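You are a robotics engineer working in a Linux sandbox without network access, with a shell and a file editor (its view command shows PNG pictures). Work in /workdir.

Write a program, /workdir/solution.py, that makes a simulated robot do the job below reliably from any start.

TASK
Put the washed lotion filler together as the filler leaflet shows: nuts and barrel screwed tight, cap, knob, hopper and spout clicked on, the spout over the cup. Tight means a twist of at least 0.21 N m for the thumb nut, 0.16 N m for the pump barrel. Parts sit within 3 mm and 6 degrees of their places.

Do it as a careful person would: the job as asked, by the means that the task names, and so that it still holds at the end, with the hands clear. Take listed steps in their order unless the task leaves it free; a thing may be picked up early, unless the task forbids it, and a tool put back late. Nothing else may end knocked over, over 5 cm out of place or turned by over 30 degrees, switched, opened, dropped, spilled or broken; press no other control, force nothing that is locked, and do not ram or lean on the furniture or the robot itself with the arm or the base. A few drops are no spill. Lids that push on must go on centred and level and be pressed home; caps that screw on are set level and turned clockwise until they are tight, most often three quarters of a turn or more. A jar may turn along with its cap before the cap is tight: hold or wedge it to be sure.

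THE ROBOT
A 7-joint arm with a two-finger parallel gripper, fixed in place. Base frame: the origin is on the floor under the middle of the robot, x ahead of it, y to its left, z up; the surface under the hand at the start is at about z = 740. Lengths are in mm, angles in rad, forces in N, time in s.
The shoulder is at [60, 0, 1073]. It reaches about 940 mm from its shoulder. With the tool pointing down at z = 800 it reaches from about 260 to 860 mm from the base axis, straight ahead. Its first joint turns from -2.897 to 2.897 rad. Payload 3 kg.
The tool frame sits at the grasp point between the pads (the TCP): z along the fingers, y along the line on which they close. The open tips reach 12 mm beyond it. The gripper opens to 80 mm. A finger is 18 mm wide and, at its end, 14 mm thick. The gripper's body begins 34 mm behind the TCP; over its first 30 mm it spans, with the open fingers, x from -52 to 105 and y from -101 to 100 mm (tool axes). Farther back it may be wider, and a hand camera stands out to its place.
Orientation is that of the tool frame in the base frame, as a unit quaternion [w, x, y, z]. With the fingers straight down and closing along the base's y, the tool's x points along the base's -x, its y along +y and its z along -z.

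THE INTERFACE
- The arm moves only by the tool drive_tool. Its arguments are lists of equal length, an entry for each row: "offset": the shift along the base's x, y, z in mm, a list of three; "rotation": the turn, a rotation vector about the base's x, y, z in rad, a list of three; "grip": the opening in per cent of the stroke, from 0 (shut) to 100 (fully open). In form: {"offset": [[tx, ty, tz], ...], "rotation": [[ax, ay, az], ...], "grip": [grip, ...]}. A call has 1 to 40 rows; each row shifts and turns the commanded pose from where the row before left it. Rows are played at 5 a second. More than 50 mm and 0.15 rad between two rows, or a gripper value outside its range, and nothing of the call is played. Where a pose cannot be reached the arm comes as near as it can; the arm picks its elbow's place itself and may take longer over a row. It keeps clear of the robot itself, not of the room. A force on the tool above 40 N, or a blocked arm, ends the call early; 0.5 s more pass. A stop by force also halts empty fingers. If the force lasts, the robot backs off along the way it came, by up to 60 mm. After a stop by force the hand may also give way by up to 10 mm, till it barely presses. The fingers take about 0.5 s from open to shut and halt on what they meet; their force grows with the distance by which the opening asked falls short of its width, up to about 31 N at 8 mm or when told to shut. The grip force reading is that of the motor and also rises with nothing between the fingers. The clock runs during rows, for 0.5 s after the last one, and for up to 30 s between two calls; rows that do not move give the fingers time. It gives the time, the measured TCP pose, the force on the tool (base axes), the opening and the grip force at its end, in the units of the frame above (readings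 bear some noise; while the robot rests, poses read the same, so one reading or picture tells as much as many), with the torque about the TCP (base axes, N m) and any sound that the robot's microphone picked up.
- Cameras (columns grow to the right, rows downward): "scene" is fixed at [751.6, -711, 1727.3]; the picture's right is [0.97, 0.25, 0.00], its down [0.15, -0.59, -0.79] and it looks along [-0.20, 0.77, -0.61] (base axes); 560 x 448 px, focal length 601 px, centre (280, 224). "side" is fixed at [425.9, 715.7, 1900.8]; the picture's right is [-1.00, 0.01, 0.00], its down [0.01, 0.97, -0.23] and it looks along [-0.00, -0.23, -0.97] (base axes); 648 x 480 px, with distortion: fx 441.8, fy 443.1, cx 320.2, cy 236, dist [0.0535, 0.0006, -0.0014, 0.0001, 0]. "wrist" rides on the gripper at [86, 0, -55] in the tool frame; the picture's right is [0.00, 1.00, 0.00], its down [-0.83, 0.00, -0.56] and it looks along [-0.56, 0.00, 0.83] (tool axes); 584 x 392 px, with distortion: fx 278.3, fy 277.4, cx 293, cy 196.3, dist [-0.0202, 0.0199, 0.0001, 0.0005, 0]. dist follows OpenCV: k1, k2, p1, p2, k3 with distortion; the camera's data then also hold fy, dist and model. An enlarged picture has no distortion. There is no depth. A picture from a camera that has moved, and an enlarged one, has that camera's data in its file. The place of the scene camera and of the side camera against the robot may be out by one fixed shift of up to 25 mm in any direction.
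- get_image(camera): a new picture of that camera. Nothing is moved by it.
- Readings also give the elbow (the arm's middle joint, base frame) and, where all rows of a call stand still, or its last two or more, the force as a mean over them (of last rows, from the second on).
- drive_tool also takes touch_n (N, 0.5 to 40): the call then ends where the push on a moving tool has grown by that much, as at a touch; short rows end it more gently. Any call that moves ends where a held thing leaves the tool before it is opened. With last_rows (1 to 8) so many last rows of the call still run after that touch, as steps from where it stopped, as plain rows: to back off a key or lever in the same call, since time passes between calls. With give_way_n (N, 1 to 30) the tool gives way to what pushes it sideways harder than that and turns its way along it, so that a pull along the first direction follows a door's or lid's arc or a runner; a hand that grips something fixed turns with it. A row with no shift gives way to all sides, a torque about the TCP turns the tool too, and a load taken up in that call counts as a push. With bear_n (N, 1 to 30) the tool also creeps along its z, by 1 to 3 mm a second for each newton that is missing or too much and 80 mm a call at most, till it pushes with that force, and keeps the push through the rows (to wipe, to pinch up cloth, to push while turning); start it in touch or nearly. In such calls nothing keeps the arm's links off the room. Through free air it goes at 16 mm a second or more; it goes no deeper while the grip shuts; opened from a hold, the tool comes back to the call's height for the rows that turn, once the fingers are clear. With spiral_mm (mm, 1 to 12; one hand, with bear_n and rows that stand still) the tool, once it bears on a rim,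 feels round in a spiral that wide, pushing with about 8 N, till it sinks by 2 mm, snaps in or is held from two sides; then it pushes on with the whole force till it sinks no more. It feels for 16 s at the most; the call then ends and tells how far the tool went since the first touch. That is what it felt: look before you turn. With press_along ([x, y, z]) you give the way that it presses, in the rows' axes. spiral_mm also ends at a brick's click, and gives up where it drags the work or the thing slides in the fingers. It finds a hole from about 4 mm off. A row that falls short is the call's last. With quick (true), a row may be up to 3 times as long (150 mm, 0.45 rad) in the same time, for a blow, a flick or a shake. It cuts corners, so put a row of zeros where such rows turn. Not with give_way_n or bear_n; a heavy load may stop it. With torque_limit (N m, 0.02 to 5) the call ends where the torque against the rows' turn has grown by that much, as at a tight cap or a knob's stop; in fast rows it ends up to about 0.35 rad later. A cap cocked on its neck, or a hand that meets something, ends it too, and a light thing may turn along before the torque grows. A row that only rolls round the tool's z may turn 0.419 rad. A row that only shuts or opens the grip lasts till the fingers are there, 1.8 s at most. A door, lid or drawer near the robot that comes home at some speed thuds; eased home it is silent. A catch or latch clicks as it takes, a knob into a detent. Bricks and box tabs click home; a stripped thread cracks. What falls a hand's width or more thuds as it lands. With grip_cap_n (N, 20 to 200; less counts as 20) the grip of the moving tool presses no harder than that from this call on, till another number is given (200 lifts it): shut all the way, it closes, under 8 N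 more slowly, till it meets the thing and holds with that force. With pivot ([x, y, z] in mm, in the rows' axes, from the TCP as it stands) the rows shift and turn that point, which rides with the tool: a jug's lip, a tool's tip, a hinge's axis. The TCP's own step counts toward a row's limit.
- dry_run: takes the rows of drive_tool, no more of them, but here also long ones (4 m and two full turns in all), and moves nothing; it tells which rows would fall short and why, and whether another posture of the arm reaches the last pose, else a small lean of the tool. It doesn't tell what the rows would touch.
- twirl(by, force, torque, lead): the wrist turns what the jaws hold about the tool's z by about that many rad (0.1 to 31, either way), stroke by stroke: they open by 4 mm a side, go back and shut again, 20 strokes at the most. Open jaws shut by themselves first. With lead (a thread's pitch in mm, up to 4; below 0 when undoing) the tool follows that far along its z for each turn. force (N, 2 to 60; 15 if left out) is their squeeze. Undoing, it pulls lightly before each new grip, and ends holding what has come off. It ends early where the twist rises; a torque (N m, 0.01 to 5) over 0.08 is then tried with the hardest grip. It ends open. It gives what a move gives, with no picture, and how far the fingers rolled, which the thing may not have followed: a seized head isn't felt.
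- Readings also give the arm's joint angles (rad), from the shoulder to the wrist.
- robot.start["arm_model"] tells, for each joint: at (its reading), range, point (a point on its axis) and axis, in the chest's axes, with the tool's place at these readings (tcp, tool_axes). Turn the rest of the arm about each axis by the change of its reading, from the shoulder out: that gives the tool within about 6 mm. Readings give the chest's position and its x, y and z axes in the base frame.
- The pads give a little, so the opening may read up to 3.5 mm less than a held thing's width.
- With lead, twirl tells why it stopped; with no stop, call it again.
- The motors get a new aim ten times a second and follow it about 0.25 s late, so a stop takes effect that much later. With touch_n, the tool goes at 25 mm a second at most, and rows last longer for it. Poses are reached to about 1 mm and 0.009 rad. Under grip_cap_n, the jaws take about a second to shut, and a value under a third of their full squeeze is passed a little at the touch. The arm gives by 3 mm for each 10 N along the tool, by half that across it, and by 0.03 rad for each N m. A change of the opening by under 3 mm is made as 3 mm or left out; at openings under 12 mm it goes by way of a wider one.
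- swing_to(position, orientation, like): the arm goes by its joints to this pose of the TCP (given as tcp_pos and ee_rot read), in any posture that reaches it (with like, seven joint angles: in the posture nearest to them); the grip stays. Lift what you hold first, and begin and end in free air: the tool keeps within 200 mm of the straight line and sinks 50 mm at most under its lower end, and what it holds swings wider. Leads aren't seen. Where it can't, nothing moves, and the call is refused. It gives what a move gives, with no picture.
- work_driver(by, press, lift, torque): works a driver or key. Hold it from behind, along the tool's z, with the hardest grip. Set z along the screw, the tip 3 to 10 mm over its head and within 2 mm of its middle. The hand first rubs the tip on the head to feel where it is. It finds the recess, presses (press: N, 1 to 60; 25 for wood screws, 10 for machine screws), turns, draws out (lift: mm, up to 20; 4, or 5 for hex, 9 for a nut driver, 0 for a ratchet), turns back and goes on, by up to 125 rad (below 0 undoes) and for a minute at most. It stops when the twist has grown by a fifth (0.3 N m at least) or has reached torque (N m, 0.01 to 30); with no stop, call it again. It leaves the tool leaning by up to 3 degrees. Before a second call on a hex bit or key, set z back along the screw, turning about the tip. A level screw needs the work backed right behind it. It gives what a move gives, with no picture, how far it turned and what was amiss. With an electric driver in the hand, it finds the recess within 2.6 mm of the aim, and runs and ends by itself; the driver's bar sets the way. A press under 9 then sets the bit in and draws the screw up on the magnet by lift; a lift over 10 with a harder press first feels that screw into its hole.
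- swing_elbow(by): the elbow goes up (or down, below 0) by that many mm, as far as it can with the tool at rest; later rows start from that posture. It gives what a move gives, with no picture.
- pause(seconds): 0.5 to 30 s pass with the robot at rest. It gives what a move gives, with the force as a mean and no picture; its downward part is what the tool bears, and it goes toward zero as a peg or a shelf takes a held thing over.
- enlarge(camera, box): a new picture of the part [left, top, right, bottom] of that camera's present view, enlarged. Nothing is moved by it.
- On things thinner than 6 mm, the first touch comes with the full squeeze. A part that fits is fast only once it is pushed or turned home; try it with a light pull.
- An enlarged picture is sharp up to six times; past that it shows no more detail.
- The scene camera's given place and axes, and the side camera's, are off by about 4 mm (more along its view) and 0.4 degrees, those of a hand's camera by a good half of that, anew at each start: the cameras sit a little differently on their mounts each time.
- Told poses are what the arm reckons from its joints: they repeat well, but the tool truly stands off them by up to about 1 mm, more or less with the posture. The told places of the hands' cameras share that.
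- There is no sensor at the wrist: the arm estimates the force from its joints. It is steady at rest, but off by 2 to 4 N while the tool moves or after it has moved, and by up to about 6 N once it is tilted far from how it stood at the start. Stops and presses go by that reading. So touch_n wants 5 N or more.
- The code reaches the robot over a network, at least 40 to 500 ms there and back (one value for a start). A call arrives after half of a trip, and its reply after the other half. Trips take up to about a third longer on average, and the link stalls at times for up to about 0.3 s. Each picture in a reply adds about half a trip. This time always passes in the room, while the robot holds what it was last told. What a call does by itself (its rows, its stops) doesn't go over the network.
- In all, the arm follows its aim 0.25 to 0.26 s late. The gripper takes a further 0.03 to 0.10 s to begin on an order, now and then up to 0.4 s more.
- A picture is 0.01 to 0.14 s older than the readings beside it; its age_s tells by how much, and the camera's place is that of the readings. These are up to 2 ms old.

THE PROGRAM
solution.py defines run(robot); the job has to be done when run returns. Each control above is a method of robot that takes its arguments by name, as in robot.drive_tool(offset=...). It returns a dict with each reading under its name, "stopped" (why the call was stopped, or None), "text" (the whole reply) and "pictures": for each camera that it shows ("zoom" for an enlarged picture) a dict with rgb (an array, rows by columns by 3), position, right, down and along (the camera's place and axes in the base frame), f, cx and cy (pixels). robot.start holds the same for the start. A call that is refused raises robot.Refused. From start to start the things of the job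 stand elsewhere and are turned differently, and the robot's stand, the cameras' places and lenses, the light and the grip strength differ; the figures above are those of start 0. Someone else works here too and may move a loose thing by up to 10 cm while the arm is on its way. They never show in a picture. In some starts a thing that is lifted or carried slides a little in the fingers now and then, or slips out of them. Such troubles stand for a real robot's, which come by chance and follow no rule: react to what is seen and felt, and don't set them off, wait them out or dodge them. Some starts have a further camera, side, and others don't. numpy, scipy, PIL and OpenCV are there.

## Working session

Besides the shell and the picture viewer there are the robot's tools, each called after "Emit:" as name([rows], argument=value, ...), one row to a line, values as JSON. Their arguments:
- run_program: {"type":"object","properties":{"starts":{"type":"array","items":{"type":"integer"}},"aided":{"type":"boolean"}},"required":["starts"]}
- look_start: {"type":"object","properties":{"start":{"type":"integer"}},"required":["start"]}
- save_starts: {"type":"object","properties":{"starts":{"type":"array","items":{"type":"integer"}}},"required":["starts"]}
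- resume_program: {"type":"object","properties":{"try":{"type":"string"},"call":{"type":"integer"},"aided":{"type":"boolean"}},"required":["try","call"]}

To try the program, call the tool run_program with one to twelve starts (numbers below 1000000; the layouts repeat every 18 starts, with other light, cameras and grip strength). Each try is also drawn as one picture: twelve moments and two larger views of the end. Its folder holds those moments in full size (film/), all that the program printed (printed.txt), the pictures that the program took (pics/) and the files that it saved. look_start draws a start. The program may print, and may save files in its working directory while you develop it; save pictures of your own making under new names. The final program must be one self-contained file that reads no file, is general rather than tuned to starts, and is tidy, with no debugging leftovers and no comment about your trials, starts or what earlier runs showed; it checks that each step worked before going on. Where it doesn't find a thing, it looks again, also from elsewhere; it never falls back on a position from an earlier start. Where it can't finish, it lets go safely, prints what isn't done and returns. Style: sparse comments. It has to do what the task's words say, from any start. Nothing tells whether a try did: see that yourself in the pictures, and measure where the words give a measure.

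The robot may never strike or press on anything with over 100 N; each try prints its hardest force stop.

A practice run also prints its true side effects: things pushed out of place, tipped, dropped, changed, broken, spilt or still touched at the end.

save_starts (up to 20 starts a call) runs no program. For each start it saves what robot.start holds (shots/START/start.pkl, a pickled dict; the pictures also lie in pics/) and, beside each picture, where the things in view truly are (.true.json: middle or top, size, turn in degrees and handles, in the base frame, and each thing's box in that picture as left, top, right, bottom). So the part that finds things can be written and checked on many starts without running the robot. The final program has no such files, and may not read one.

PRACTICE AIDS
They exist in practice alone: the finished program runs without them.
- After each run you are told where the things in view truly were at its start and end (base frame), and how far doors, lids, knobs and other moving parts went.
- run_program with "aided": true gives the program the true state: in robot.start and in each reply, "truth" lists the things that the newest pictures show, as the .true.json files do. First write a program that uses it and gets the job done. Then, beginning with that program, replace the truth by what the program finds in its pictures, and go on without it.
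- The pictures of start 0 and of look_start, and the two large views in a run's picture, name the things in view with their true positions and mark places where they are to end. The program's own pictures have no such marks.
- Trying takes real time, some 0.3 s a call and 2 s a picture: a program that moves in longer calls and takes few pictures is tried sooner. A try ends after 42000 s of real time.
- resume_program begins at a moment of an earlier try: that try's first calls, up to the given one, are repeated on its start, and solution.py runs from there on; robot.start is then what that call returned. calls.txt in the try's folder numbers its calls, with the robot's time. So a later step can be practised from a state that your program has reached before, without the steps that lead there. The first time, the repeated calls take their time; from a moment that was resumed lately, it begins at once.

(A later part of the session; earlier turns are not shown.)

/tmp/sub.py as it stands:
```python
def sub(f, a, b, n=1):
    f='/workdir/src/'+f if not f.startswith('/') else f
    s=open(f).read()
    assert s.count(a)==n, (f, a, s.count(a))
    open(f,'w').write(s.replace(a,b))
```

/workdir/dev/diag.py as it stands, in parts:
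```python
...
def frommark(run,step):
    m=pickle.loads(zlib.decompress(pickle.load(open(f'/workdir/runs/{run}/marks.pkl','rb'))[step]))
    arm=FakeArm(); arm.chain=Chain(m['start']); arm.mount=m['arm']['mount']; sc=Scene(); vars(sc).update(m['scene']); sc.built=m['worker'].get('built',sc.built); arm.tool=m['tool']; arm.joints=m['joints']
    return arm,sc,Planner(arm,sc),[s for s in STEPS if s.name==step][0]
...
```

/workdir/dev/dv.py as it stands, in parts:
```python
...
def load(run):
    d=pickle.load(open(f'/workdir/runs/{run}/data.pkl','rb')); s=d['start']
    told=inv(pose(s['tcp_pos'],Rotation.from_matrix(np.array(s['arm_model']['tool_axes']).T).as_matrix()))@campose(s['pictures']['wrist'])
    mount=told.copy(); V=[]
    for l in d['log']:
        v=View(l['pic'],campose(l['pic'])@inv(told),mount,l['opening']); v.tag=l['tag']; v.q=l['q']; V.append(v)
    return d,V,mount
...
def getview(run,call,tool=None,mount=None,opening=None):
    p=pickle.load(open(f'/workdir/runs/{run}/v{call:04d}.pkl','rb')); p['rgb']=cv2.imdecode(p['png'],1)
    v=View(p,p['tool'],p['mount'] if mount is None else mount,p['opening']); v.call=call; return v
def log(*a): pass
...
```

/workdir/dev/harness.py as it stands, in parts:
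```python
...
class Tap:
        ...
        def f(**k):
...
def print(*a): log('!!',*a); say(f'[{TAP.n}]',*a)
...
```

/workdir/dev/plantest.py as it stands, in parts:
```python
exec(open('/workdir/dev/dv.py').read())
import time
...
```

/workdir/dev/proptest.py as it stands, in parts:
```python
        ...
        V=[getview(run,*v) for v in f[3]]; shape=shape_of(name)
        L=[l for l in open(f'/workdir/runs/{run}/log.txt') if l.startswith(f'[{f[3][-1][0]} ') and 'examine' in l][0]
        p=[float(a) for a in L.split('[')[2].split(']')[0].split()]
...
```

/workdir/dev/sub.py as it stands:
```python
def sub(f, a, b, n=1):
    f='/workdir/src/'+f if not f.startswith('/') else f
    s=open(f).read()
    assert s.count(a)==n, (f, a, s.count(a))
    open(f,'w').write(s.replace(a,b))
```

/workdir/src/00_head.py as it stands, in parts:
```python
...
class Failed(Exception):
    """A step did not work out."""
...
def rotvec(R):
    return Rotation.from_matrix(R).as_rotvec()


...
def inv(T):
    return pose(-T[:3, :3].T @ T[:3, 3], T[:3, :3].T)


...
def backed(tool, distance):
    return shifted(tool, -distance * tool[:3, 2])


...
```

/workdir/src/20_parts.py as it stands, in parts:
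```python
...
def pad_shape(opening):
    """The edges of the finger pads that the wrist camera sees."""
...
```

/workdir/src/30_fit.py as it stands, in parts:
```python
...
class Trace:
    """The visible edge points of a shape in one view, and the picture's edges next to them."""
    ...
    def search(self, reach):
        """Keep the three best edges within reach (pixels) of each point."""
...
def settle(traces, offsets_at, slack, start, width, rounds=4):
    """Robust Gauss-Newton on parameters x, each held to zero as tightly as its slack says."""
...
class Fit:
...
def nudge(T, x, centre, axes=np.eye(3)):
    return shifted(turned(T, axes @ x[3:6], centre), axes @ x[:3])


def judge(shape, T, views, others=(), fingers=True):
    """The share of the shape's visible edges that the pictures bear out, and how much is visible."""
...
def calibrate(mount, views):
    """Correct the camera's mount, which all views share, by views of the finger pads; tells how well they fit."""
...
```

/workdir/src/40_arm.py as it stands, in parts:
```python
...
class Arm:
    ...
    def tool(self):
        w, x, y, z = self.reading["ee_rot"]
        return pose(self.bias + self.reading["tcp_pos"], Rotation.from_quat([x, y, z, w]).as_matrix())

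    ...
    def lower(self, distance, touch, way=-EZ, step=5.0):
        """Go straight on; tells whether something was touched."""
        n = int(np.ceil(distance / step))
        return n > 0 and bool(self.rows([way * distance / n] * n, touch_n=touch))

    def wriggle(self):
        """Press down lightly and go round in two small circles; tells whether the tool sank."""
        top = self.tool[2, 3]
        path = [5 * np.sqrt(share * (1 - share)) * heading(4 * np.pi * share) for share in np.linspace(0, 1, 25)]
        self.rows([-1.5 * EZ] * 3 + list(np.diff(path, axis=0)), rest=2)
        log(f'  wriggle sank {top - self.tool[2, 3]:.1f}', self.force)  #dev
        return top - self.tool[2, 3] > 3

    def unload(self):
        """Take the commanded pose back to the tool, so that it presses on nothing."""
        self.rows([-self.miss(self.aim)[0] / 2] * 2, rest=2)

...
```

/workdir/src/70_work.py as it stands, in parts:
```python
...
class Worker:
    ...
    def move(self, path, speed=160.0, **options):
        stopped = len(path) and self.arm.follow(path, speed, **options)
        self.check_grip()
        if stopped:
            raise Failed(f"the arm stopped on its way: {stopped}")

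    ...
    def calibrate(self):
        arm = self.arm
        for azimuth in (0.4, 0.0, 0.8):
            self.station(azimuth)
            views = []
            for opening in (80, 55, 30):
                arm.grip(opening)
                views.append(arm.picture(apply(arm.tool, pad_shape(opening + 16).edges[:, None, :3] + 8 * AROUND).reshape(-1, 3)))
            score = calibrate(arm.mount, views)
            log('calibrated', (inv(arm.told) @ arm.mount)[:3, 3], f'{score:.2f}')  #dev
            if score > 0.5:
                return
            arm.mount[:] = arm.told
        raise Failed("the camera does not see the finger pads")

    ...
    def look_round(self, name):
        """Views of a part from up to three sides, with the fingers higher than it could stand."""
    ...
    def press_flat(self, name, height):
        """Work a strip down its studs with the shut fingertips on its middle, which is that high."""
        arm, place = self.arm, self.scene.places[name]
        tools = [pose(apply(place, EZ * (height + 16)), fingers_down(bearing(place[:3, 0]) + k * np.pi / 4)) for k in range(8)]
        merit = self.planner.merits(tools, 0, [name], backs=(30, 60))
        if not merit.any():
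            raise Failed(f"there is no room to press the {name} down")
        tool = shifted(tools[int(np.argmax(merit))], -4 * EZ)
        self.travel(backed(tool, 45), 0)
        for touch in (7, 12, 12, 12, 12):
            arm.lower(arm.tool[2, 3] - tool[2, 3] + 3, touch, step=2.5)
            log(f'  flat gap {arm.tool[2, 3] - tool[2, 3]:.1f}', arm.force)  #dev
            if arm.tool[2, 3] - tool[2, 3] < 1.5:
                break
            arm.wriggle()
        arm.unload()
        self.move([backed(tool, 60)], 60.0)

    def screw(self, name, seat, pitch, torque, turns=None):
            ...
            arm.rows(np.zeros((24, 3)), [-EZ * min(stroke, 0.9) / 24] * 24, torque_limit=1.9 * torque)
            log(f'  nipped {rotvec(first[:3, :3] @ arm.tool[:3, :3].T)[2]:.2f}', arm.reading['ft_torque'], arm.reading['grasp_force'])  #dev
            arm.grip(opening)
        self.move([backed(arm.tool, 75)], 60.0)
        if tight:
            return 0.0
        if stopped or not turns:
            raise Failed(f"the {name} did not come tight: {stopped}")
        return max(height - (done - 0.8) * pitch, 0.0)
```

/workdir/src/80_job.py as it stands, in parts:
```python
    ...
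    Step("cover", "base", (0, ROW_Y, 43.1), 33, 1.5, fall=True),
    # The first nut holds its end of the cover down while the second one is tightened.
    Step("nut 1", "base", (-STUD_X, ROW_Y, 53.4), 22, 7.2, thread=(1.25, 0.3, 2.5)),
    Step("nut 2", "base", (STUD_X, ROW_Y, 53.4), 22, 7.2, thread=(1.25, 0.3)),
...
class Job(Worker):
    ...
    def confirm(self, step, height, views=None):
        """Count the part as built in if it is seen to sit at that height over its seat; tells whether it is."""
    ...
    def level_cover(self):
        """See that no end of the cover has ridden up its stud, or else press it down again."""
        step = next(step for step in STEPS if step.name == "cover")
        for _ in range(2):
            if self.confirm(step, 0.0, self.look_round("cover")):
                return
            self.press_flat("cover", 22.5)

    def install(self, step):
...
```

```bash
cd /workdir && grep -n "^def calibrate" -A32 src/30_fit.py; grep -n "^def \|^class " src/30_fit.py; sed -n '/^def refine/,/^def fit_shape/p' src/30_fit.py | head -60; grep -h calibrated runs/0[3-7]*/log.txt | awk '{print $NF}' | sort | uniq -c; awk '/== mark block/{f=1} /== mark valve 1/{exit} f' runs/078_start269/log.txt | grep -v -E "travel|touch_n" | cut -c1-210; cat dev/dv.py | head -40
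cat > solution.py <<'EOF'
import numpy as np
def run(robot):
    def go(shifts, grip=0, **k):
        s = np.reshape(np.array(shifts, float), (-1, 3))
        r = robot.drive_tool(offset=s.tolist(), rotation=(0 * s).tolist(), grip=[grip] * len(s), **k)
        print(r["clock"], r["tcp_pos"], r.get("mean force", r["ft_force"]), (r["stopped"] or "")[:70])
        return r
    for k in range(4):
        print("after strokes", k)
        go([[0, 0, 0]] * 4)
        go([[0, 0, 1]] * 5 + [[0, 0, 0]] * 3)
        go([[0, 0, -1]] * 5 + [[0, 0, 0]] * 3)
        go([[0, 0, 0]] * 4, grip=56)
        robot.twirl(by=0.6, force=15, torque=0.3, lead=1.25)
        robot.drive_tool(offset=[[0, 0, 0]], rotation=[[0, 0, 0]], grip=[56])
        for t in robot.get_image(camera="wrist").get("truth") or []:
            if t["name"] == "thumb nut": print(t["centre"], t["yaw"])
        robot.drive_tool(offset=[[0, 0, 0]] * 5, rotation=[[0, 0, 0.105]] * 5, grip=[56] * 5)
EOF
```

```text
190:def calibrate(mount, views):
191-    """Correct the camera's mount, which all views share, by views of the finger pads; tells how well they fit."""
192-    first, x = mount.copy(), np.zeros(6)
193-
194-    def offsets(x, traces):
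195-        mount[:] = nudge(first, x, first[:3, 3])
196-        return [trace.offsets(trace.view.tool) for trace in traces]
197-
198-    for r in (5, 3, 2, 1.2, 0.8, 0.5, 0.35):
199-        traces = [Trace(view, pad_shape(view.opening), view.tool, fingers=False) for view in views]
200-        for t in traces:
201-            t.search(max(1.3 * r * t.scale, 2.5))
202-        x = settle(traces, lambda x: offsets(x, traces), [3.0] * 3 + [0.005] * 3, x, 0.6 * r)
203-        offsets(x, [])
204-    return np.mean([judge(pad_shape(view.opening), view.tool, [view], fingers=False).score for view in views])
6:class View:
53:def sample(image, pixels):
64:class Trace:
122:def settle(traces, offsets_at, slack, start, width, rounds=4):
142:class Fit:
147:def nudge(T, x, centre, axes=np.eye(3)):
151:def judge(shape, T, views, others=(), fingers=True):
166:def fit_shape(shape, T, views, slack, others=(), reach=(3.0, 1.5, 0.8, 0.5), axes=np.eye(3), centre=None, hop=0.0):
190:def calibrate(mount, views):
      1 0.50
      2 0.93
      2 0.94
      1 0.95
      7 0.96
     36 0.97
     78 0.98
     28 0.99
      2 1.00
[31 39s] == mark block cpu 26
[33 69s] plan block merit 0.36 seat (array([-18.  ,   0.  ,  24.27]), 0.33, [12.0, 12.0], [0.36])
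[36 77s]   sight block [240.94 811.94 745.54] z[  0.   0. 100.] yaw-57.3 moved [ 1.69 -0.05  0.66] score 0.96 seen 0.85
[38 80s]   sight block [240.74 812.61 744.98] z[ -0.05  -0.67 100.  ] yaw-57.3 moved [-0.21  0.67 -0.56] score 0.96 seen 0.84
[39 82s]   trim [0.13 0.6  0.15] [-0.91  1.42 -0.28]
[40 83s]   trim [-0.82 -0.06  0.13] [ 0.88 -1.35 -1.82]
[41 85s]   trim [ 0.56  0.03 -0.1 ] [-0.06  0.1  -1.52]
[43 88s]   gripped block 49.9 38.3 off [0.39 0.   0.23] [ 0.64 -1.52  0.36]
[45 90s]   in hand block [ 0.45  0.01 -0.5 ] [-0.28  0.11  0.16] score 0.89 seen 0.79
[51 100s]   base 0.60 -> 0.73 [-3.67 -0.14  0.08] 0.20
[51 100s]   target base [ 81. -74.  20.] [   7. -150.   20.] moved [1.94 2.3  0.2 ] yaw -132.45 score 0.75 seen 0.35
[53 104s]   in hand block [ 0.03 -0.05  0.02] [-0.06  0.01  0.11] score 0.89 seen 0.79
[54 106s]   trim [-0.57  0.39  0.  ] [0.09 0.1  3.71]
[55 107s]   trim [-0.17 -0.61  0.  ] [-2.88 -3.15  2.98]
[56 108s]   trim [ 0.23 -0.41  0.  ] [1.51 1.66 2.21]
[57 110s]   sink gap 63.34 off [-0.08  0.5 ] [-1.7 -0.6 -2.2]
[58 111s]   sink gap 63.34 off [0.12 0.7 ] [-1.2  0.4 -3.2]
[59 117s]   wriggle sank 4.8 [-2.53 -2.99 -3.27]
[60 119s]   sink gap 41.56 off [ 0.03 -0.77] [-2.1 -4.4 -0.3]
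[61 125s]   wriggle sank 0.0 [-2.76 -7.25  7.87]
[62 134s]    > drive_tool {'bear_n': 9, 'spiral_mm': 3} | ft_force: [-3.4, -2.8, -3.1] mean force: [-3.61, -3.94, -0.62] opening: 49.9 the tool went since the first touch: [1.1, -0.7, -40.9] stopped in row 3: i
[63 135s]   sink gap 3.05 off [2.7  0.89] [-2.  -1.7 -3.2]
[64 142s]   wriggle sank 0.1 [-2.51 -1.97  7.98]
[65 158s]    > drive_tool {'bear_n': 9, 'spiral_mm': 3} | ft_force: [7.1, -6.9, 5.8] mean force: [-2.88, -2.58, 2.7] opening: 49.9 the tool went since the first touch: [3.8, 1.8, 0.4]
[67 161s]   sink gap 4.80 off [7.36 4.39] [-0.7 -0.9 -3.4]
[70 165s]   in hand block [4.77 0.03 7.58] [-0.19 30.56  0.15] score 0.61 seen 0.79
[76 173s]   base 0.00 -> 0.00 [0. 0. 0.] 0.00
[76 173s]   target base [ 0.  0. 20.] [74. 81. 20.] moved [0. 0. 0.] yaw -132.45 score 0.00 seen 0.00
[76 173s] !! block: the base is not where it was
[78 175s]   in hand block [0.11 0.   0.04] [-0.12  1.21  0.09] score 0.62 seen 0.79
[81 185s]   trim [-0.07 -0.67  0.  ] [-5.44  0.67  0.  ]
[82 186s]   trim [ 0.43 -0.37  0.  ] [ 0.11 -2.36  0.  ]
[83 188s]   trim [ 0.13 -0.27  0.  ] [0.25 1.87 0.  ]
[114 231s]   tray [139.79 748.27 740.21] z[  0.   0. 100.] yaw-57.4 0.90
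[114 231s]   tray [532.57 325.44 740.1 ] z[  0.   0. 100.] yaw-45.0 0.81
[114 231s] survey: stray [] missing []
[121 256s]    identify 0.00:0.93 0.00:0.93 0.00:0.93
[121 256s]   examine block [239.67 812.56 744.9 ] 3 views: [241.14 813.04 745.83] z[ -0.  -0. 100.] yaw122.5 score 0.93 seen 0.99
[121 256s]    truth block [240.0, 812.0, 759.0] [745.0, 773.0] yaw -57.0 tilt 0 
[123 264s] plan block merit 0.35 seat (array([ 0.  ,  0.  , 24.99]), 0.6, [12.0, 12.0], [0.35])
[126 273s]   sight block [241.39 812.74 744.66] z[ -0.  -0. 100.] yaw122.5 moved [ 0.25 -0.31 -1.17] score 0.99 seen 0.84
[128 276s]   sight block [241.23 812.79 744.73] z[ -0.  -0. 100.] yaw122.5 moved [-0.16  0.06  0.06] score 0.97 seen 0.76
[129 278s]   trim [-0.12 -0.01  0.04] [-1.46  2.28 -2.63]
[131 281s]   gripped block 49.9 39.4 off [0.1  0.26 0.75] [ 0.63 -2.    0.47]
[133 283s]   in hand block [ 0.64 -0.02 -0.17] [-0.07 -0.76  0.09] score 0.96 seen 0.50
[139 293s]   target base [ 55. -47.  20.] [  11. -150.   20.] moved [ 1.93 -0.5   1.25] yaw -130.86 score 0.80 seen 0.55
[141 295s]   in hand block [ 0.03  0.01 -0.03] [-0.04 -0.11 -0.  ] score 0.98 seen 0.50
[142 296s]   trim [-0.79  0.27  0.  ] [-0.15 -0.17 -2.64]
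[143 298s]   trim [-0.29 -0.03  0.  ] [-0.15 -0.17 -2.64]
[145 304s]   sink gap -0.99 off [-0.28  0.12] [ 0.  -2.6 -4.7]
[149 309s]   confirm block [-0.28 -0.13 -1.8 ] [0.27 0.35 0.21] score 0.96 seen 0.75
[149 309s]    truth block [340.0, 500.0, 765.0] [751.0, 779.0] yaw 49.0 tilt 0 
import sys,glob,pickle,json,os
sys.path.insert(0,'/workdir')
from mont import mont
for f in sorted(glob.glob('/workdir/src/*.py')): exec(compile(open(f).read(),f,'exec'))
np.set_printoptions(precision=2,suppress=True,linewidth=200)
def campose(p): return pose(p['position'],Rotation.from_matrix(np.array([p['right'],p['down'],p['along']]).T).as_matrix())
def load(run):
    d=pickle.load(open(f'/workdir/runs/{run}/data.pkl','rb')); s=d['start']
    told=inv(pose(s['tcp_pos'],Rotation.from_matrix(np.array(s['arm_model']['tool_axes']).T).as_matrix()))@campose(s['pictures']['wrist'])
    mount=told.copy(); V=[]
    for l in d['log']:
        v=View(l['pic'],campose(l['pic'])@inv(told),mount,l['opening']); v.tag=l['tag']; v.q=l['q']; V.append(v)
    return d,V,mount
def tpose(t):
    T=pose(t['centre'],rot(EZ*np.radians(t['yaw']))); T[2,3]=t['foot_top_z'][0]; return T
def draw(view,items,k=1.0,others=(),crop=True,fingers=True):
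    im=cv2.resize(view.rgb,None,fx=k,fy=k,interpolation=cv2.INTER_CUBIC); P=[]
    for shape,T in items:
        t=Trace(view,shape,T,others,fingers)
        for p in (t.pixels+0.5)*k-0.5: cv2.circle(im,(int(p[0]*16),int(p[1]*16)),14,(255,0,255),-1,cv2.LINE_AA,4); P.append(p)
    if crop and P:
        P=np.array(P); lo=np.maximum(P.min(0)-25,0).astype(int); hi=(P.max(0)+25).astype(int); im=im[lo[1]:hi[1],lo[0]:hi[0]]
    return np.ascontiguousarray(im)
def getview(run,call,tool=None,mount=None,opening=None):
    p=pickle.load(open(f'/workdir/runs/{run}/v{call:04d}.pkl','rb')); p['rgb']=cv2.imdecode(p['png'],1)
    v=View(p,p['tool'],p['mount'] if mount is None else mount,p['opening']); v.call=call; return v
def log(*a): pass
def record(*a): pass
def show(T): return f'{T[:3,3]} z{T[:3,2]*100} yaw{np.degrees(bearing(T[:3,0])):.1f}'
def fits(run): return pickle.load(open(f'/workdir/runs/{run}/fits.pkl','rb'))
def sheet(run,calls,out='/tmp/f.png',cols=3,k=1.0):
    F=fits(run); ims=[];lab=[]
    for c in calls:
        its=[f for f in F if any(v[0]==c for v in f[3])]
        if not its: print('no fit at',c); continue
        v=getview(run,*[v for v in its[-1][3] if v[0]==c][0]); last={f[1]:f[2] for f in its}
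        ims.append(draw(v,[(shape_of(n),T) for n,T in last.items()],k,crop=False)); lab.append(f'{c} '+' '.join(last))
    mont(ims,out,cols,1.0,lab)
def load2(run):
    d=pickle.load(open(f'/workdir/runs/{run}/data.pkl','rb')); mount=d['told'].copy()
```

Emit:
resume_program(try="071_start255", call=210, aided=true)

```text
start 255: the program ran to its end; ended at 440 s after 32 calls; force stops 0; side effects: none; picture: runs/079_start255/film.png
truly, at the start (base frame, mm): filler base middle [405.0, 477.0, 777.0], turned -43.0 degrees; valve block middle [232.0, 771.0, 759.0], turned -45.0 degrees; check valve middle [9.0, 682.0, 759.0], turned 59.0 degrees; check valve middle [45.0, 633.0, 759.0], turned -45.0 degrees; gasket middle [122.0, 661.0, 755.0], turned -45.0 degrees; port cover middle [174.0, 732.0, 766.0], turned 137.0 degrees; piston middle [609.0, 258.0, 812.0], turned -45.0 degrees; dose collar middle [666.0, 165.0, 753.0], turned 88.0 degrees; drip cup middle [455.0, 251.0, 756.0], turned 57.0 degrees; hopper lid middle [540.0, 344.0, 760.0], turned 137.0 degrees; thumb nut middle [91.0, 611.0, 753.0], turned 120.0 degrees; thumb nut middle [250.0, 426.0, 748.0], turned -25.0 degrees; pump barrel middle [696.0, 281.0, 764.0], turned 47.0 degrees; barrel cap middle [531.0, 180.0, 754.0], turned -45.0 degrees; plunger knob middle [623.0, 135.0, 758.0], turned 25.0 degrees; spout middle [750.0, 225.0, 752.0], turned -151.0 degrees
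truly, at the end (base frame, mm): filler base middle [404.0, 476.0, 777.0], turned -42.0 degrees; valve block middle [432.0, 506.0, 765.0], turned -42.0 degrees; check valve middle [472.0, 470.0, 777.0], turned 56.0 degrees; check valve middle [390.0, 542.0, 777.0], turned -77.0 degrees; gasket middle [431.0, 506.0, 781.0], turned -42.0 degrees; port cover middle [430.0, 506.0, 811.0], turned -42.0 degrees; piston middle [609.0, 258.0, 812.0], turned -45.0 degrees; dose collar middle [666.0, 165.0, 753.0], turned 88.0 degrees; drip cup middle [455.0, 251.0, 756.0], turned 57.0 degrees; hopper lid middle [540.0, 344.0, 760.0], turned 137.0 degrees; thumb nut middle [91.0, 611.0, 753.0], turned 120.0 degrees; thumb nut middle [356.0, 573.0, 808.0], turned -135.0 degrees; pump barrel middle [696.0, 281.0, 764.0], turned 47.0 degrees; barrel cap middle [531.0, 180.0, 754.0], turned -45.0 degrees; plunger knob middle [623.0, 135.0, 758.0], turned 25.0 degrees; spout middle [750.0, 225.0, 752.0], turned -151.0 degrees
after strokes 0
376.2 [357.4, 573.2, 814.6] [-0.79, 0.11, 0.33] 
378.5 [357.7, 573.8, 819.9] [-0.02, -0.48, -0.56] 
380.7 [357.6, 573.3, 814.6] [-0.88, -0.93, -0.67] 
382.3 [357.6, 573.3, 814.6] [-0.39, 0.09, -0.34] 
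[91.0, 611.0, 753.0] 120.0
[358.0, 573.0, 809.0] -28.0
after strokes 1
392.7 [357.7, 573.2, 814.9] [-0.32, 1.66, -0.35] 
394.9 [357.7, 573.2, 815.0] [1.53, 5.09, -11.81] 
397.1 [357.7, 573.2, 814.9] [-0.36, 0.57, -0.86] 
398.8 [357.7, 573.2, 814.9] [0.06, 1.15, -0.89] 
[91.0, 611.0, 753.0] 120.0
[358.0, 573.0, 809.0] -63.0
after strokes 2
408.9 [357.7, 573.1, 814.7] [0.08, 0.98, -0.47] 
411.1 [357.8, 573.1, 814.7] [1.72, 4.05, -11.47] 
413.3 [356.7, 572.4, 813.9] [-4.14, -2.99, -0.3] 
415.8 [356.7, 572.4, 813.8] [-0.5, -0.25, -0.65] 
[91.0, 611.0, 753.0] 120.0
[356.0, 573.0, 809.0] -99.0
after strokes 3
425.9 [357.0, 572.4, 813.9] [-1.67, -1.79, -0.17] 
428.1 [357.0, 572.3, 813.9] [0.12, 2.39, -12.04] 
430.4 [356.9, 572.3, 813.9] [-1.97, -1.35, -0.37] 
431.8 [356.9, 572.2, 813.9] [-1.7, -0.48, -0.16] 
[91.0, 611.0, 753.0] 120.0
[356.0, 573.0, 808.0] -135.0
```

```bash
cd /workdir && cat > solution.py <<'EOF'
def run(robot):
    for k in range(12):
        r = robot.pause(seconds=8)
        print(r["clock"], [(t["name"][:6], t["centre"], t["yaw"], t["tilt"]) for t in robot.get_image(camera="scene").get("truth") or [] if t["name"] in ("port cover", "filler base", "gasket")])
EOF
cat > dev/caltest.py <<'EOF'
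exec(open('/workdir/dev/dv.py').read())
import re,time,zlib
runs=[f.split('/')[1] for f in sorted(glob.glob('runs/0[4-7]*/v0003.pkl'))]
if len(sys.argv)>1: runs=[r for r in runs if re.search(sys.argv[1],r)]
for run in runs:
    try: told=pickle.loads(zlib.decompress(pickle.load(open(f'runs/{run}/marks.pkl','rb'))['block']))['arm']['told']
    except Exception as e: continue
    mount=told.copy()
    try: V=[getview(run,c,mount=mount) for c in (3,5,7)]
    except Exception: continue
    t=time.time(); s=calibrate(mount,V)
    old=[l for l in open(f'runs/{run}/log.txt') if 'calibrated' in l][0].split('calibrated')[1].strip()
    o=np.array(old[1:old.index(']')].split(),float); d=inv(told)@mount
    print(run,d[:3,3],rotvec(d[:3,:3])*1000,f'{s:.2f}','| was',old,f'diff {np.linalg.norm(o-d[:3,3]):.2f} {time.time()-t:.1f}s',flush=True)
EOF
export OMP_NUM_THREADS=1; python3 dev/caltest.py 078_start26[34]; sed -n 64,190p src/30_fit.py
```

```text
078_start263 [-1.65 -0.72 -3.84] [-0.53  0.39  0.68] 0.98 | was [-1.65 -0.72 -3.84] 0.98 diff 0.00 0.0s
078_start264 [2.3  2.34 4.31] [-0.04  0.26 -0.71] 0.50 | was [2.29 2.34 4.32] 0.50 diff 0.01 0.0s
class Trace:
    """The visible edge points of a shape in one view, and the picture's edges next to them."""

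    def __init__(self, view, shape, T, others=(), fingers=True):
        self.view = view
        eye = apply(inv(T), view.camera[:3, 3])
        rows = shape.contour(eye)
        rows = rows[~shape.hides(rows[:, :3], eye)]
        rows[:, 6] *= np.linalg.norm(np.cross(rows[:, 3:6], unit(eye - rows[:, :3])), axis=1)
        self.total = np.abs(rows[:, 6]).sum()
        rows = rows[~view.hidden(apply(T, rows[:, :3]), others, fingers)]
        self.points, self.weight, self.streak = rows[:, :3], np.abs(rows[:, 6]), rows[:, 6] < 0
        self.pixels = view.project(apply(T, self.points))
        self.along = unit(view.project(apply(T, self.points + 0.1 * rows[:, 3:6])) - self.pixels)
        self.normal, self.stride = self.along[:, ::-1] * [1, -1], np.where(self.streak, 3.0, 1.0)
        self.scale = view.scale(apply(T, shape.edges[:, :3].mean(axis=0)))

    def profile(self, reach):
        """Slope of the light, and its contrast, along each normal from -reach to reach strides."""
        s = np.arange(-reach - 1, reach + 2)[None, :, None, None] * self.stride[:, None, None, None]
        t = np.array([-2.0, 0.0, 2.0])[None, None, :, None]
        places = self.pixels[:, None, None] + s * self.normal[:, None, None] + t * self.along[:, None, None]
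        light = sample(self.view.light, places).mean(axis=2)
        slope = (light[:, 2:] - light[:, :-2]) / 2
        level = light[:, 1:-1] * 0.7 + light[:, 1:-1].mean(axis=-1, keepdims=True) * 0.3 + 0.004
        slope, contrast = np.linalg.norm(slope, axis=-1), 56 * np.linalg.norm(slope / level ** 0.78, axis=-1)
        if self.streak.any():
            beside = np.array([-4.0, -1.3, 0, 1.3, 4.0])[:, None] * self.scale * self.normal[self.streak, None, None]
            light = np.log(sample(self.view.light, places[self.streak, 1:-1, 1:2] + beside).mean(axis=-1) + 0.02)
            slope[self.streak] = light @ [-0.5, 0.33, 0.34, 0.33, -0.5]
            contrast[self.streak] = 25 * (light[..., 1:4].mean(axis=-1) - light[..., [0, 4]].max(axis=-1))
        return slope, contrast

    def search(self, reach):
        """Keep the three best edges within reach (pixels) of each point."""
        reach = int(np.ceil(reach)) + 1
        g, contrast = self.profile(reach)
        left, mid, right = g[:, :-2], g[:, 1:-1], g[:, 2:]
        peak = np.where((mid > left) & (mid >= right) & (contrast[:, 1:-1] > 1.5), contrast[:, 1:-1], 0.0)
        fine = 0.5 * (left - right) / np.minimum(left - 2 * mid + right, -1e-9)
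        place = np.arange(1 - reach, reach) + np.clip(fine, -0.5, 0.5)
        best = np.argsort(-peak, axis=1)[:, :3]
        strength = np.take_along_axis(peak, best, 1)
        self.found = np.take_along_axis(place, best, 1)
        self.trust = strength / (strength + 4) * np.sqrt(strength / np.maximum(strength[:, :1], 1e-6))

    def offsets(self, T):
        moved = self.view.project(apply(T, self.points))
        return np.sum((moved - self.pixels) * self.normal, axis=1) / self.stride

    def match(self, offsets, width):
        """Each point's miss to its likeliest edge, and the weight of that match."""
        miss = self.found - offsets[:, None]
        likely = self.trust / (1 + (miss / width) ** 2) ** 2
        k = np.argmax(likely, axis=1)[:, None]
        return np.take_along_axis(miss, k, 1)[:, 0], np.take_along_axis(likely, k, 1)[:, 0] * self.weight


def settle(traces, offsets_at, slack, start, width, rounds=4):
    """Robust Gauss-Newton on parameters x, each held to zero as tightly as its slack says."""
    x, slack = np.array(start, float), np.asarray(slack, float)
    free = np.flatnonzero(slack > 0)
    here = offsets_at(x)
    steps = np.minimum(slack, 1.0) * 1e-3
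    slopes = [offsets_at(x + steps[k] * np.eye(len(x))[k]) for k in free]
    J = [np.stack([(s[i] - here[i]) / steps[k] for k, s in zip(free, slopes)], 1) for i in range(len(traces))]
    dx = np.zeros(len(free))
    for _ in range(rounds):
        H, g = np.diag(1 / slack[free] ** 2), -(x[free] + dx) / slack[free] ** 2
        for trace, at, j in zip(traces, here, J):
            miss, weight = trace.match(at + j @ dx, max(width * trace.scale, 0.8))
            weight = weight * 0.25 / (1 + (0.12 * trace.scale) ** 2)
            H, g = H + (j.T * weight) @ j, g + j.T @ (weight * miss)
        dx = dx + np.linalg.solve(H, g)
    x[free] += dx
    return x


class Fit:
    def __init__(self, T, score, seen):
        self.T, self.score, self.seen = T, score, seen


def nudge(T, x, centre, axes=np.eye(3)):
    return shifted(turned(T, axes @ x[3:6], centre), axes @ x[:3])


def judge(shape, T, views, others=(), fingers=True):
    """The share of the shape's visible edges that the pictures bear out, and how much is visible."""
    hit = count = total = 0.0
    for view in views:
        trace = Trace(view, shape, T, others, fingers)
        total += trace.total
        if len(trace.points):
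            width = max(0.45 * trace.scale, 1.45)
            trace.search(2 * width)
            near = np.exp(-0.5 * (trace.found / width) ** 2) * np.minimum(trace.trust / 0.55, 1.0)
            hit += near.max(axis=1) @ trace.weight
            count += trace.weight.sum()
    return Fit(T, hit / max(count, 12.0), count / max(total, 1e-6))


def fit_shape(shape, T, views, slack, others=(), reach=(3.0, 1.5, 0.8, 0.5), axes=np.eye(3), centre=None, hop=0.0):
    """Refine the pose T; slack says how far it may shift (mm) and turn (rad) along axes.

    A poor fit is begun anew from a hop to each side.
    """
    centre = apply(T, shape.edges[:, :3].mean(axis=0)) if centre is None else centre

    def refine(T, x=np.zeros(6), reach=reach):
        for r in reach:
            traces = [Trace(view, shape, nudge(T, x, centre, axes), others) for view in views]
            traces = [t for t in traces if len(t.points) > 5]
            if not traces:
                break
            for t in traces:
                t.search(max(1.3 * r * t.scale, 2.5))
            x = settle(traces, lambda x: [t.offsets(nudge(T, x, centre, axes)) for t in traces], slack, x, 0.6 * r)
        return judge(shape, nudge(T, x, centre, axes), views, others)

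    fits = [refine(T @ pose(R=rot(EZ * turn))) for turn in shape.turns]
    if hop and max(fit.score for fit in fits) < 0.75:
        fits += [refine(T, side * hop * np.eye(6)[k], reach[-3:]) for k in range(3) if slack[k] >= 1 for side in (1, -1)]
    return max(fits, key=lambda fit: fit.score + 0.02 * (fit is fits[0]))


def calibrate(mount, views):
```

Emit:
resume_program(try="071_start255", call=210, aided=true)

```text
start 255: the program ran to its end; ended at 480 s after 24 calls; force stops 0; side effects: none; picture: runs/080_start255/film.png
truly, at the start (base frame, mm): filler base middle [405.0, 477.0, 777.0], turned -43.0 degrees; valve block middle [232.0, 771.0, 759.0], turned -45.0 degrees; check valve middle [9.0, 682.0, 759.0], turned 59.0 degrees; check valve middle [45.0, 633.0, 759.0], turned -45.0 degrees; gasket middle [122.0, 661.0, 755.0], turned -45.0 degrees; port cover middle [174.0, 732.0, 766.0], turned 137.0 degrees; piston middle [609.0, 258.0, 812.0], turned -45.0 degrees; dose collar middle [666.0, 165.0, 753.0], turned 88.0 degrees; drip cup middle [455.0, 251.0, 756.0], turned 57.0 degrees; hopper lid middle [540.0, 344.0, 760.0], turned 137.0 degrees; thumb nut middle [91.0, 611.0, 753.0], turned 120.0 degrees; thumb nut middle [250.0, 426.0, 748.0], turned -25.0 degrees; pump barrel middle [696.0, 281.0, 764.0], turned 47.0 degrees; barrel cap middle [531.0, 180.0, 754.0], turned -45.0 degrees; plunger knob middle [623.0, 135.0, 758.0], turned 25.0 degrees; spout middle [750.0, 225.0, 752.0], turned -151.0 degrees
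truly, at the end (base frame, mm): filler base middle [405.0, 476.0, 777.0], turned -42.0 degrees; valve block middle [433.0, 506.0, 765.0], turned -42.0 degrees; gasket middle [432.0, 506.0, 781.0], turned -42.0 degrees; port cover middle [433.0, 506.0, 796.0], turned -42.0 degrees; piston middle [609.0, 258.0, 812.0], turned -45.0 degrees; dose collar middle [666.0, 165.0, 753.0], turned 88.0 degrees; drip cup middle [455.0, 251.0, 756.0], turned 57.0 degrees; hopper lid middle [540.0, 344.0, 760.0], turned 137.0 degrees; thumb nut middle [91.0, 611.0, 753.0], turned 120.0 degrees; thumb nut middle [358.0, 573.0, 809.0], turned 7.0 degrees; pump barrel middle [696.0, 281.0, 764.0], turned 47.0 degrees; barrel cap middle [531.0, 180.0, 754.0], turned -45.0 degrees; plunger knob middle [623.0, 135.0, 758.0], turned 25.0 degrees; spout middle [750.0, 225.0, 752.0], turned -151.0 degrees; hopper middle [614.0, 394.0, 800.0], turned -45.0 degrees; filler plate tray middle [149.0, 688.0, 746.0], turned -45.0 degrees
383.2 [('filler', [405.0, 476.0, 777.0], -42.0, 0), ('gasket', [432.0, 506.0, 781.0], -42.0, 0), ('port c', [433.0, 506.0, 796.0], -42.0, 0)]
392.0 [('filler', [405.0, 476.0, 777.0], -42.0, 0), ('gasket', [432.0, 506.0, 781.0], -42.0, 0), ('port c', [433.0, 506.0, 796.0], -42.0, 0)]
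400.9 [('filler', [405.0, 476.0, 777.0], -42.0, 0), ('gasket', [432.0, 506.0, 781.0], -42.0, 0), ('port c', [433.0, 506.0, 796.0], -42.0, 0)]
409.8 [('filler', [405.0, 476.0, 777.0], -42.0, 0), ('gasket', [432.0, 506.0, 781.0], -42.0, 0), ('port c', [433.0, 506.0, 796.0], -42.0, 0)]
418.6 [('filler', [405.0, 476.0, 777.0], -42.0, 0), ('gasket', [432.0, 506.0, 781.0], -42.0, 0), ('port c', [433.0, 506.0, 796.0], -42.0, 0)]
427.4 [('filler', [405.0, 476.0, 777.0], -42.0, 0), ('gasket', [432.0, 506.0, 781.0], -42.0, 0), ('port c', [433.0, 506.0, 796.0], -42.0, 0)]
436.2 [('filler', [405.0, 476.0, 777.0], -42.0, 0), ('gasket', [432.0, 506.0, 781.0], -42.0, 0), ('port c', [433.0, 506.0, 796.0], -42.0, 0)]
445.0 [('filler', [405.0, 476.0, 777.0], -42.0, 0), ('gasket', [432.0, 506.0, 781.0], -42.0, 0), ('port c', [433.0, 506.0, 796.0], -42.0, 0)]
453.8 [('filler', [405.0, 476.0, 777.0], -42.0, 0), ('gasket', [432.0, 506.0, 781.0], -42.0, 0), ('port c', [433.0, 506.0, 796.0], -42.0, 0)]
462.6 [('filler', [405.0, 476.0, 777.0], -42.0, 0), ('gasket', [432.0, 506.0, 781.0], -42.0, 0), ('port c', [433.0, 506.0, 796.0], -42.0, 0)]
471.4 [('filler', [405.0, 476.0, 777.0], -42.0, 0), ('gasket', [432.0, 506.0, 781.0], -42.0, 0), ('port c', [433.0, 506.0, 796.0], -42.0, 0)]
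480.2 [('filler', [405.0, 476.0, 777.0], -42.0, 0), ('gasket', [432.0, 506.0, 781.0], -42.0, 0), ('port c', [433.0, 506.0, 796.0], -42.0, 0)]
```

```bash
cd /workdir && python3 - <<'EOF'
exec(open('/workdir/dev/sub.py').read())
s=open('src/30_fit.py').read(); k=s.index('def calibrate')
open('src/30_fit.py','w').write(s[:k]+'''def calibrate(mount, views):
    """Correct the camera's mount, which all views share, by views of the finger pads; tells how well they fit."""
    first = mount.copy()

    def offsets(x, traces=()):
        mount[:] = nudge(first, x, first[:3, 3])
        return [trace.offsets(trace.view.tool) for trace in traces]

    def refine(x):
        offsets(x)
        for r in (5, 3, 2, 1.2, 0.8, 0.5, 0.35):
            traces = [Trace(view, pad_shape(view.opening), view.tool, fingers=False) for view in views]
            for t in traces:
                t.search(max(1.3 * r * t.scale, 2.5))
            x = settle(traces, lambda x: offsets(x, traces), [3.0] * 3 + [0.005] * 3, x, 0.6 * r)
            offsets(x)
        return Fit(mount.copy(), np.mean([judge(pad_shape(v.opening), v.tool, [v], fingers=False).score for v in views]), 1.0)

    fits = [refine(np.r_[shift, 0.0, 0.0, 0.0]) for shift in itertools.product((0, -4, 4), repeat=3)]
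    best = max(fits, key=lambda fit: fit.score + 0.02 * (fit is fits[0]))
    mount[:] = best.T
    return best.score
''')
sub('70_work.py','''        for azimuth in (0.4, 0.0, 0.8):
''','''        for azimuth, enough in ((0.4, 0.88), (0.0, 0.8), (0.8, 0.65)):
''')
sub('70_work.py','''            if score > 0.5:
                return
            arm.mount''','''            if score > enough:
                return
            arm.mount''')
sub('70_work.py','max(height - (done - 0.8) * pitch, 0.0)','max(height - done * pitch, 0.0)')
sub('80_job.py','thread=(1.25, 0.3, 2.5)','thread=(1.25, 0.3, 0.1)')
sub('80_job.py','    # The first nut holds its end of the cover down while the second one is tightened.\n','    # Both nuts are on their threads before either is run down, as turning can shake a free cover up its studs.\n')
sub('80_job.py','''        for _ in range(2):
            if self.confirm(step, 0.0, self.look_round("cover")):
                return
            self.press_flat("cover", 22.5)
''','''        if not self.confirm(step, 0.0, self.look_round("cover")):
            self.press_flat("cover", 22.5)
''')
sub('70_work.py','''        for touch in (7, 12, 12, 12, 12):
            arm.lower(arm.tool[2, 3] - tool[2, 3] + 3, touch, step=2.5)
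            log(f'  flat gap {arm.tool[2, 3] - tool[2, 3]:.1f}', arm.force)  #dev
            if arm.tool[2, 3] - tool[2, 3] < 1.5:
                break
            arm.wriggle()
        arm.unload()
        self.move([backed(tool, 60)], 60.0)
''','''        for touch in (7, 12, 12, 12):
            arm.lower(arm.tool[2, 3] - tool[2, 3] + 3, touch, step=2.5)
            log(f'  flat gap {arm.tool[2, 3] - tool[2, 3]:.1f}', arm.force)  #dev
            flat = arm.tool[2, 3] - tool[2, 3] < 2
            if flat:
                break
            arm.wriggle()
        arm.unload()
        self.move([backed(tool, 60)], 60.0)
        if not flat:
            raise Failed(f"the {name} does not lie flat")
''')
EOF
export OMP_NUM_THREADS=1; python3 dev/caltest.py > /tmp/cal.txt; wc -l /tmp/cal.txt; awk '$(NF-1)>0.1' /tmp/cal.txt; tail -2 /tmp/cal.txt; awk '/== mark barrel/{f=1} /== mark piston/{exit} f' runs/078_start258/log.txt | grep -v -E "travel|touch_n|trim|twirl" | cut -c1-200
```

```text
107 /tmp/cal.txt
078_start264 [ 4.76  0.65 -1.64] [-0.61  0.2  -0.88] 0.97 | was [2.29 2.34 4.32] 0.50 diff 6.67 0.9s
078_start268 [-1.21 -0.89 -3.06] [-0.28 -1.11  2.74] 0.98 | was [-1.21 -0.89 -3.06] 0.98 diff 0.01 0.9s
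078_start269 [-0.14  1.68 -3.76] [-0.85 -3.63 -3.61] 0.99 | was [-0.13  1.68 -3.76] 0.99 diff 0.01 0.9s
[341 1059s] == mark barrel cpu 47
[341 1059s] plan barrel merit 0.00 seat None
[341 1059s] plan hopper merit 1.00 via None [456.29 514.1  745.11] z[  0.   0. 100.] yaw0.0 (array([  0.,   0., 102.]), 0.0, [12.0, 12.0], [1.0])
[344 1066s]   sight hopper [664.44  -6.26 745.14] z[  0.   0. 100.] yaw158.7 moved [1.46 0.27 0.18] score 0.94 seen 1.00
[346 1070s]   sight hopper [664.35  -6.12 745.34] z[  0.   0. 100.] yaw158.7 moved [-0.09  0.13  0.2 ] score 0.88 seen 1.00
[351 1079s]   gripped hopper 57.7 31.7 off [ 0.04  0.55 -0.11] [0.12 0.56 1.21]
[353 1082s]   in hand hopper [ 0.1   0.02 -0.51] [-0.33  0.14  0.  ] score 0.92 seen 0.95
[357 1093s]   in hand hopper [-0.   -0.02 -0.02] [ 0.02 -0.06 -0.  ] score 0.93 seen 0.95
[361 1100s]   sink gap -0.11 off [ 1.19 -0.15] [-1.   0.9  1.1]
[366 1111s] plan barrel merit 0.11 via None [ 532.59 -128.68  763.94] z[-50.  -86.6   0. ] yaw150.0 (array([-6.,  0., 62.]), 1.57, [12.0, 12.0], [0.43, 0.33])
[369 1121s]   sight barrel [598.23 -81.39 763.72] z[ 98.53 -17.09  -0.  ] yaw80.2 moved [-90.92  14.09   1.37] score 0.13 seen 1.00
[369 1121s] !! barrel: the barrel is not where it was
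[397 1164s]   base 0.76 -> 0.79 [-1.23 -0.09 -0.18] -0.09
[397 1164s]   tray [560.79 526.66 740.29] z[  0.   0. 100.] yaw-83.2 0.94
[397 1164s]   tray [553.66 -94.81 740.15] z[  0.   0. 100.] yaw-90.0 0.88
[397 1164s] survey: stray ['barrel'] missing [] barrel [671.07 -88.51 763.78] z[-73.8   67.48  -0.  ] yaw47.6
[404 1190s]    identify 1.57:0.74 1.57:0.74 0.09:0.30 1.57:0.74 1.57:0.74 1.57:0.74 1.57:0.74
[404 1190s]   examine barrel [671.07 -88.51 763.78] 3 views: [671.13 -87.89 765.23] z[-73.85  67.43  -0.  ] yaw-132.4 score 0.74 seen 1.00
[404 1190s]    truth barrel [635.0, -56.0, 764.0] [743.0, 786.0] yaw -132.0 tilt 90 
[407 1214s] plan barrel merit 0.07 via None [691.15 -64.78 763.92] z[-100.    0.    0.] yaw90.0 (array([-5.77,  0.  , 43.35]), 1.85, [12.0, 12.0], [0.16, 0.21])
[410 1224s]   sight barrel [671.35 -89.03 764.6 ] z[-73.68  67.61  -0.  ] yaw-132.5 moved [ 0.22 -1.13 -0.63] score 0.87 seen 1.00
[412 1227s]   sight barrel [671.49 -89.15 764.73] z[-73.73  67.56  -0.  ] yaw-132.5 moved [ 0.14 -0.13  0.14] score 0.85 seen 1.00
[415 1234s]   gripped barrel 37.1 31.7 off [ 0.19  0.37 -0.41] [ 0.37  0.54 -1.36]
[417 1236s]   in hand barrel [-0.1  -0.06  0.47] [-0.04 -0.19  0.19] score 0.89 seen 0.64
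[421 1246s]   in hand barrel [-0.16  0.09  0.7 ] [ 0.04  1.8  -0.28] score 0.87 seen 0.66
[426 1256s]   sink gap -0.45 off [-0.15 -0.24] [ 1.  -0.1 -0.2]
[429 1263s] plan barrel merit 0.21 seat (array([ 0.,  0., 28.]), 1.3, [12.0, 12.0], [0.21])
[433 1269s]   sight barrel [691.69 -57.21 764.88] z[-100.      0.51    0.17] yaw-130.2 moved [0.69 7.81 1.42] score 0.86 seen 1.00
[435 1273s]   sight barrel [691.74 -57.16 764.57] z[-100.      0.71   -0.  ] yaw-90.4 moved [ 0.06  0.05 -0.31] score 0.83 seen 1.00
[440 1283s]   gripped barrel 37.1 31.3 off [ 0.26 -0.04 -0.07] [-0.35  0.6   0.82]
[442 1285s]   in hand barrel [-0.15  0.09 -0.12] [-0.01 -0.98 -0.02] score 0.81 seen 0.82
[450 1302s]   base 0.06 -> 0.18 [-2.6  -0.01 -0.01] -0.07
[450 1302s]   target cover [-88. -66.  20.] [ 0.  0. 20.] moved [-0.37 -1.22 -0.2 ] yaw 36.98 score 0.12 seen 0.00
[450 1302s] !! barrel: the cover is not where it was
[452 1306s]   in hand barrel [ 0.01 -0.02  0.11] [0.01 0.01 0.04] score 0.86 seen 0.82
[488 1375s]   base 0.75 -> 0.79 [-1.09  0.54 -0.27] 0.06
[488 1375s]   tray [560.73 526.48 740.2 ] z[  0.   0. 100.] yaw-83.2 0.90
[488 1375s]   tray [553.82 -94.84 740.13] z[  0.   0. 100.] yaw-90.0 0.88
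[488 1375s] survey: stray [] missing []
[496 1398s]    identify 1.57:0.67 1.58:0.72 0.00:0.25 1.58:0.72 1.57:0.66 1.57:0.67 1.57:0.67
[496 1398s]   examine barrel [679.14 560.22 763.75] 3 views: [678.37 559.34 766.72] z[-87.21 -48.91  -1.2 ] yaw30.0 score 0.72 seen 1.00
[496 1398s]    truth barrel [637.0, 536.0, 764.0] [738.0, 790.0] yaw -61.0 tilt 90 
[504 1426s]    identify 1.57:0.03 0.24:0.10 1.70:0.09 0.78:0.18 2.39:0.17 2.43:0.15 0.70:0.15
[504 1426s]   examine barrel [595.01 -81.64 763.77] 3 views: [ 676.32 -122.39  763.9 ] z[-52.27  47.23  70.97] yaw150.1 score 0.18 seen 0.95
[504 1426s]    truth barrel [637.0, 536.0, 764.0] [738.0, 790.0] yaw -61.0 tilt 90 
[504 1426s] plan barrel merit 0.32 seat (array([ 0.,  0., 62.]), 1.3, [12.0, 12.0], [0.32])
[508 1447s]   sight barrel [679.66 560.36 765.01] z[-87.05 -49.22  -0.  ] yaw119.5 moved [ 1.3   1.02 -1.72] score 0.88 seen 1.00
[510 1451s]   sight barrel [679.63 560.37 764.95] z[-87.05 -49.22  -0.  ] yaw119.5 moved [-0.03  0.   -0.06] score 0.86 seen 1.00
[515 1460s]   gripped barrel 36.8 31.4 off [0.72 0.52 0.01] [0.52 0.32 0.09]
[517 1463s]   in hand barrel [ 0.25 -0.02  0.24] [ 0.08 -0.67  0.3 ] score 0.91 seen 0.71
[524 1478s]   target cover [ 43. 101.  20.] [ -43. -101.   20.] moved [-2.54 -0.33 -1.27] yaw 36.98 score 0.89 seen 0.23
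[526 1480s]   in hand barrel [-0.03 -0.02  0.04] [-0.02  0.04 -0.08] score 0.91 seen 0.71
[530 1488s]   sink gap 2.93 off [ 0.17 -0.53] [-3.2 -2.1 -2.7]
[531 1489s]   sink gap -0.67 off [ 0.53 -0.68] [-4.2 -4.1  5.7]
[535 1495s]   confirm barrel [-0.01  0.07 -0.42] [ 0.04 -0.13  0.  ] score 0.87 seen 1.00
[535 1495s]    truth barrel [486.0, 235.0, 847.0] [799.0, 894.0] yaw 98.0 tilt 0 
[535 1495s]   sector 49 stroke 1.8
[558 1609s]    > drive_tool {'torque_limit': 0.475} | ft_force: [0.0, 0.1, 0.3] opening: 37.4 stopped in row 5: the torque grew by the amount asked; the commanded pose is now the measured one
[558 1609s]   nipped 0.10 [0.1, -0.03, 0.11] 32.3
[561 1614s]   confirm barrel [-0.26 -0.22  0.41] [-0.16 -0.04  0.  ] score 0.89 seen 0.87
[561 1614s]    truth barrel [486.0, 235.0, 841.0] [793.0, 888.0] yaw 83.0 tilt 0 
```

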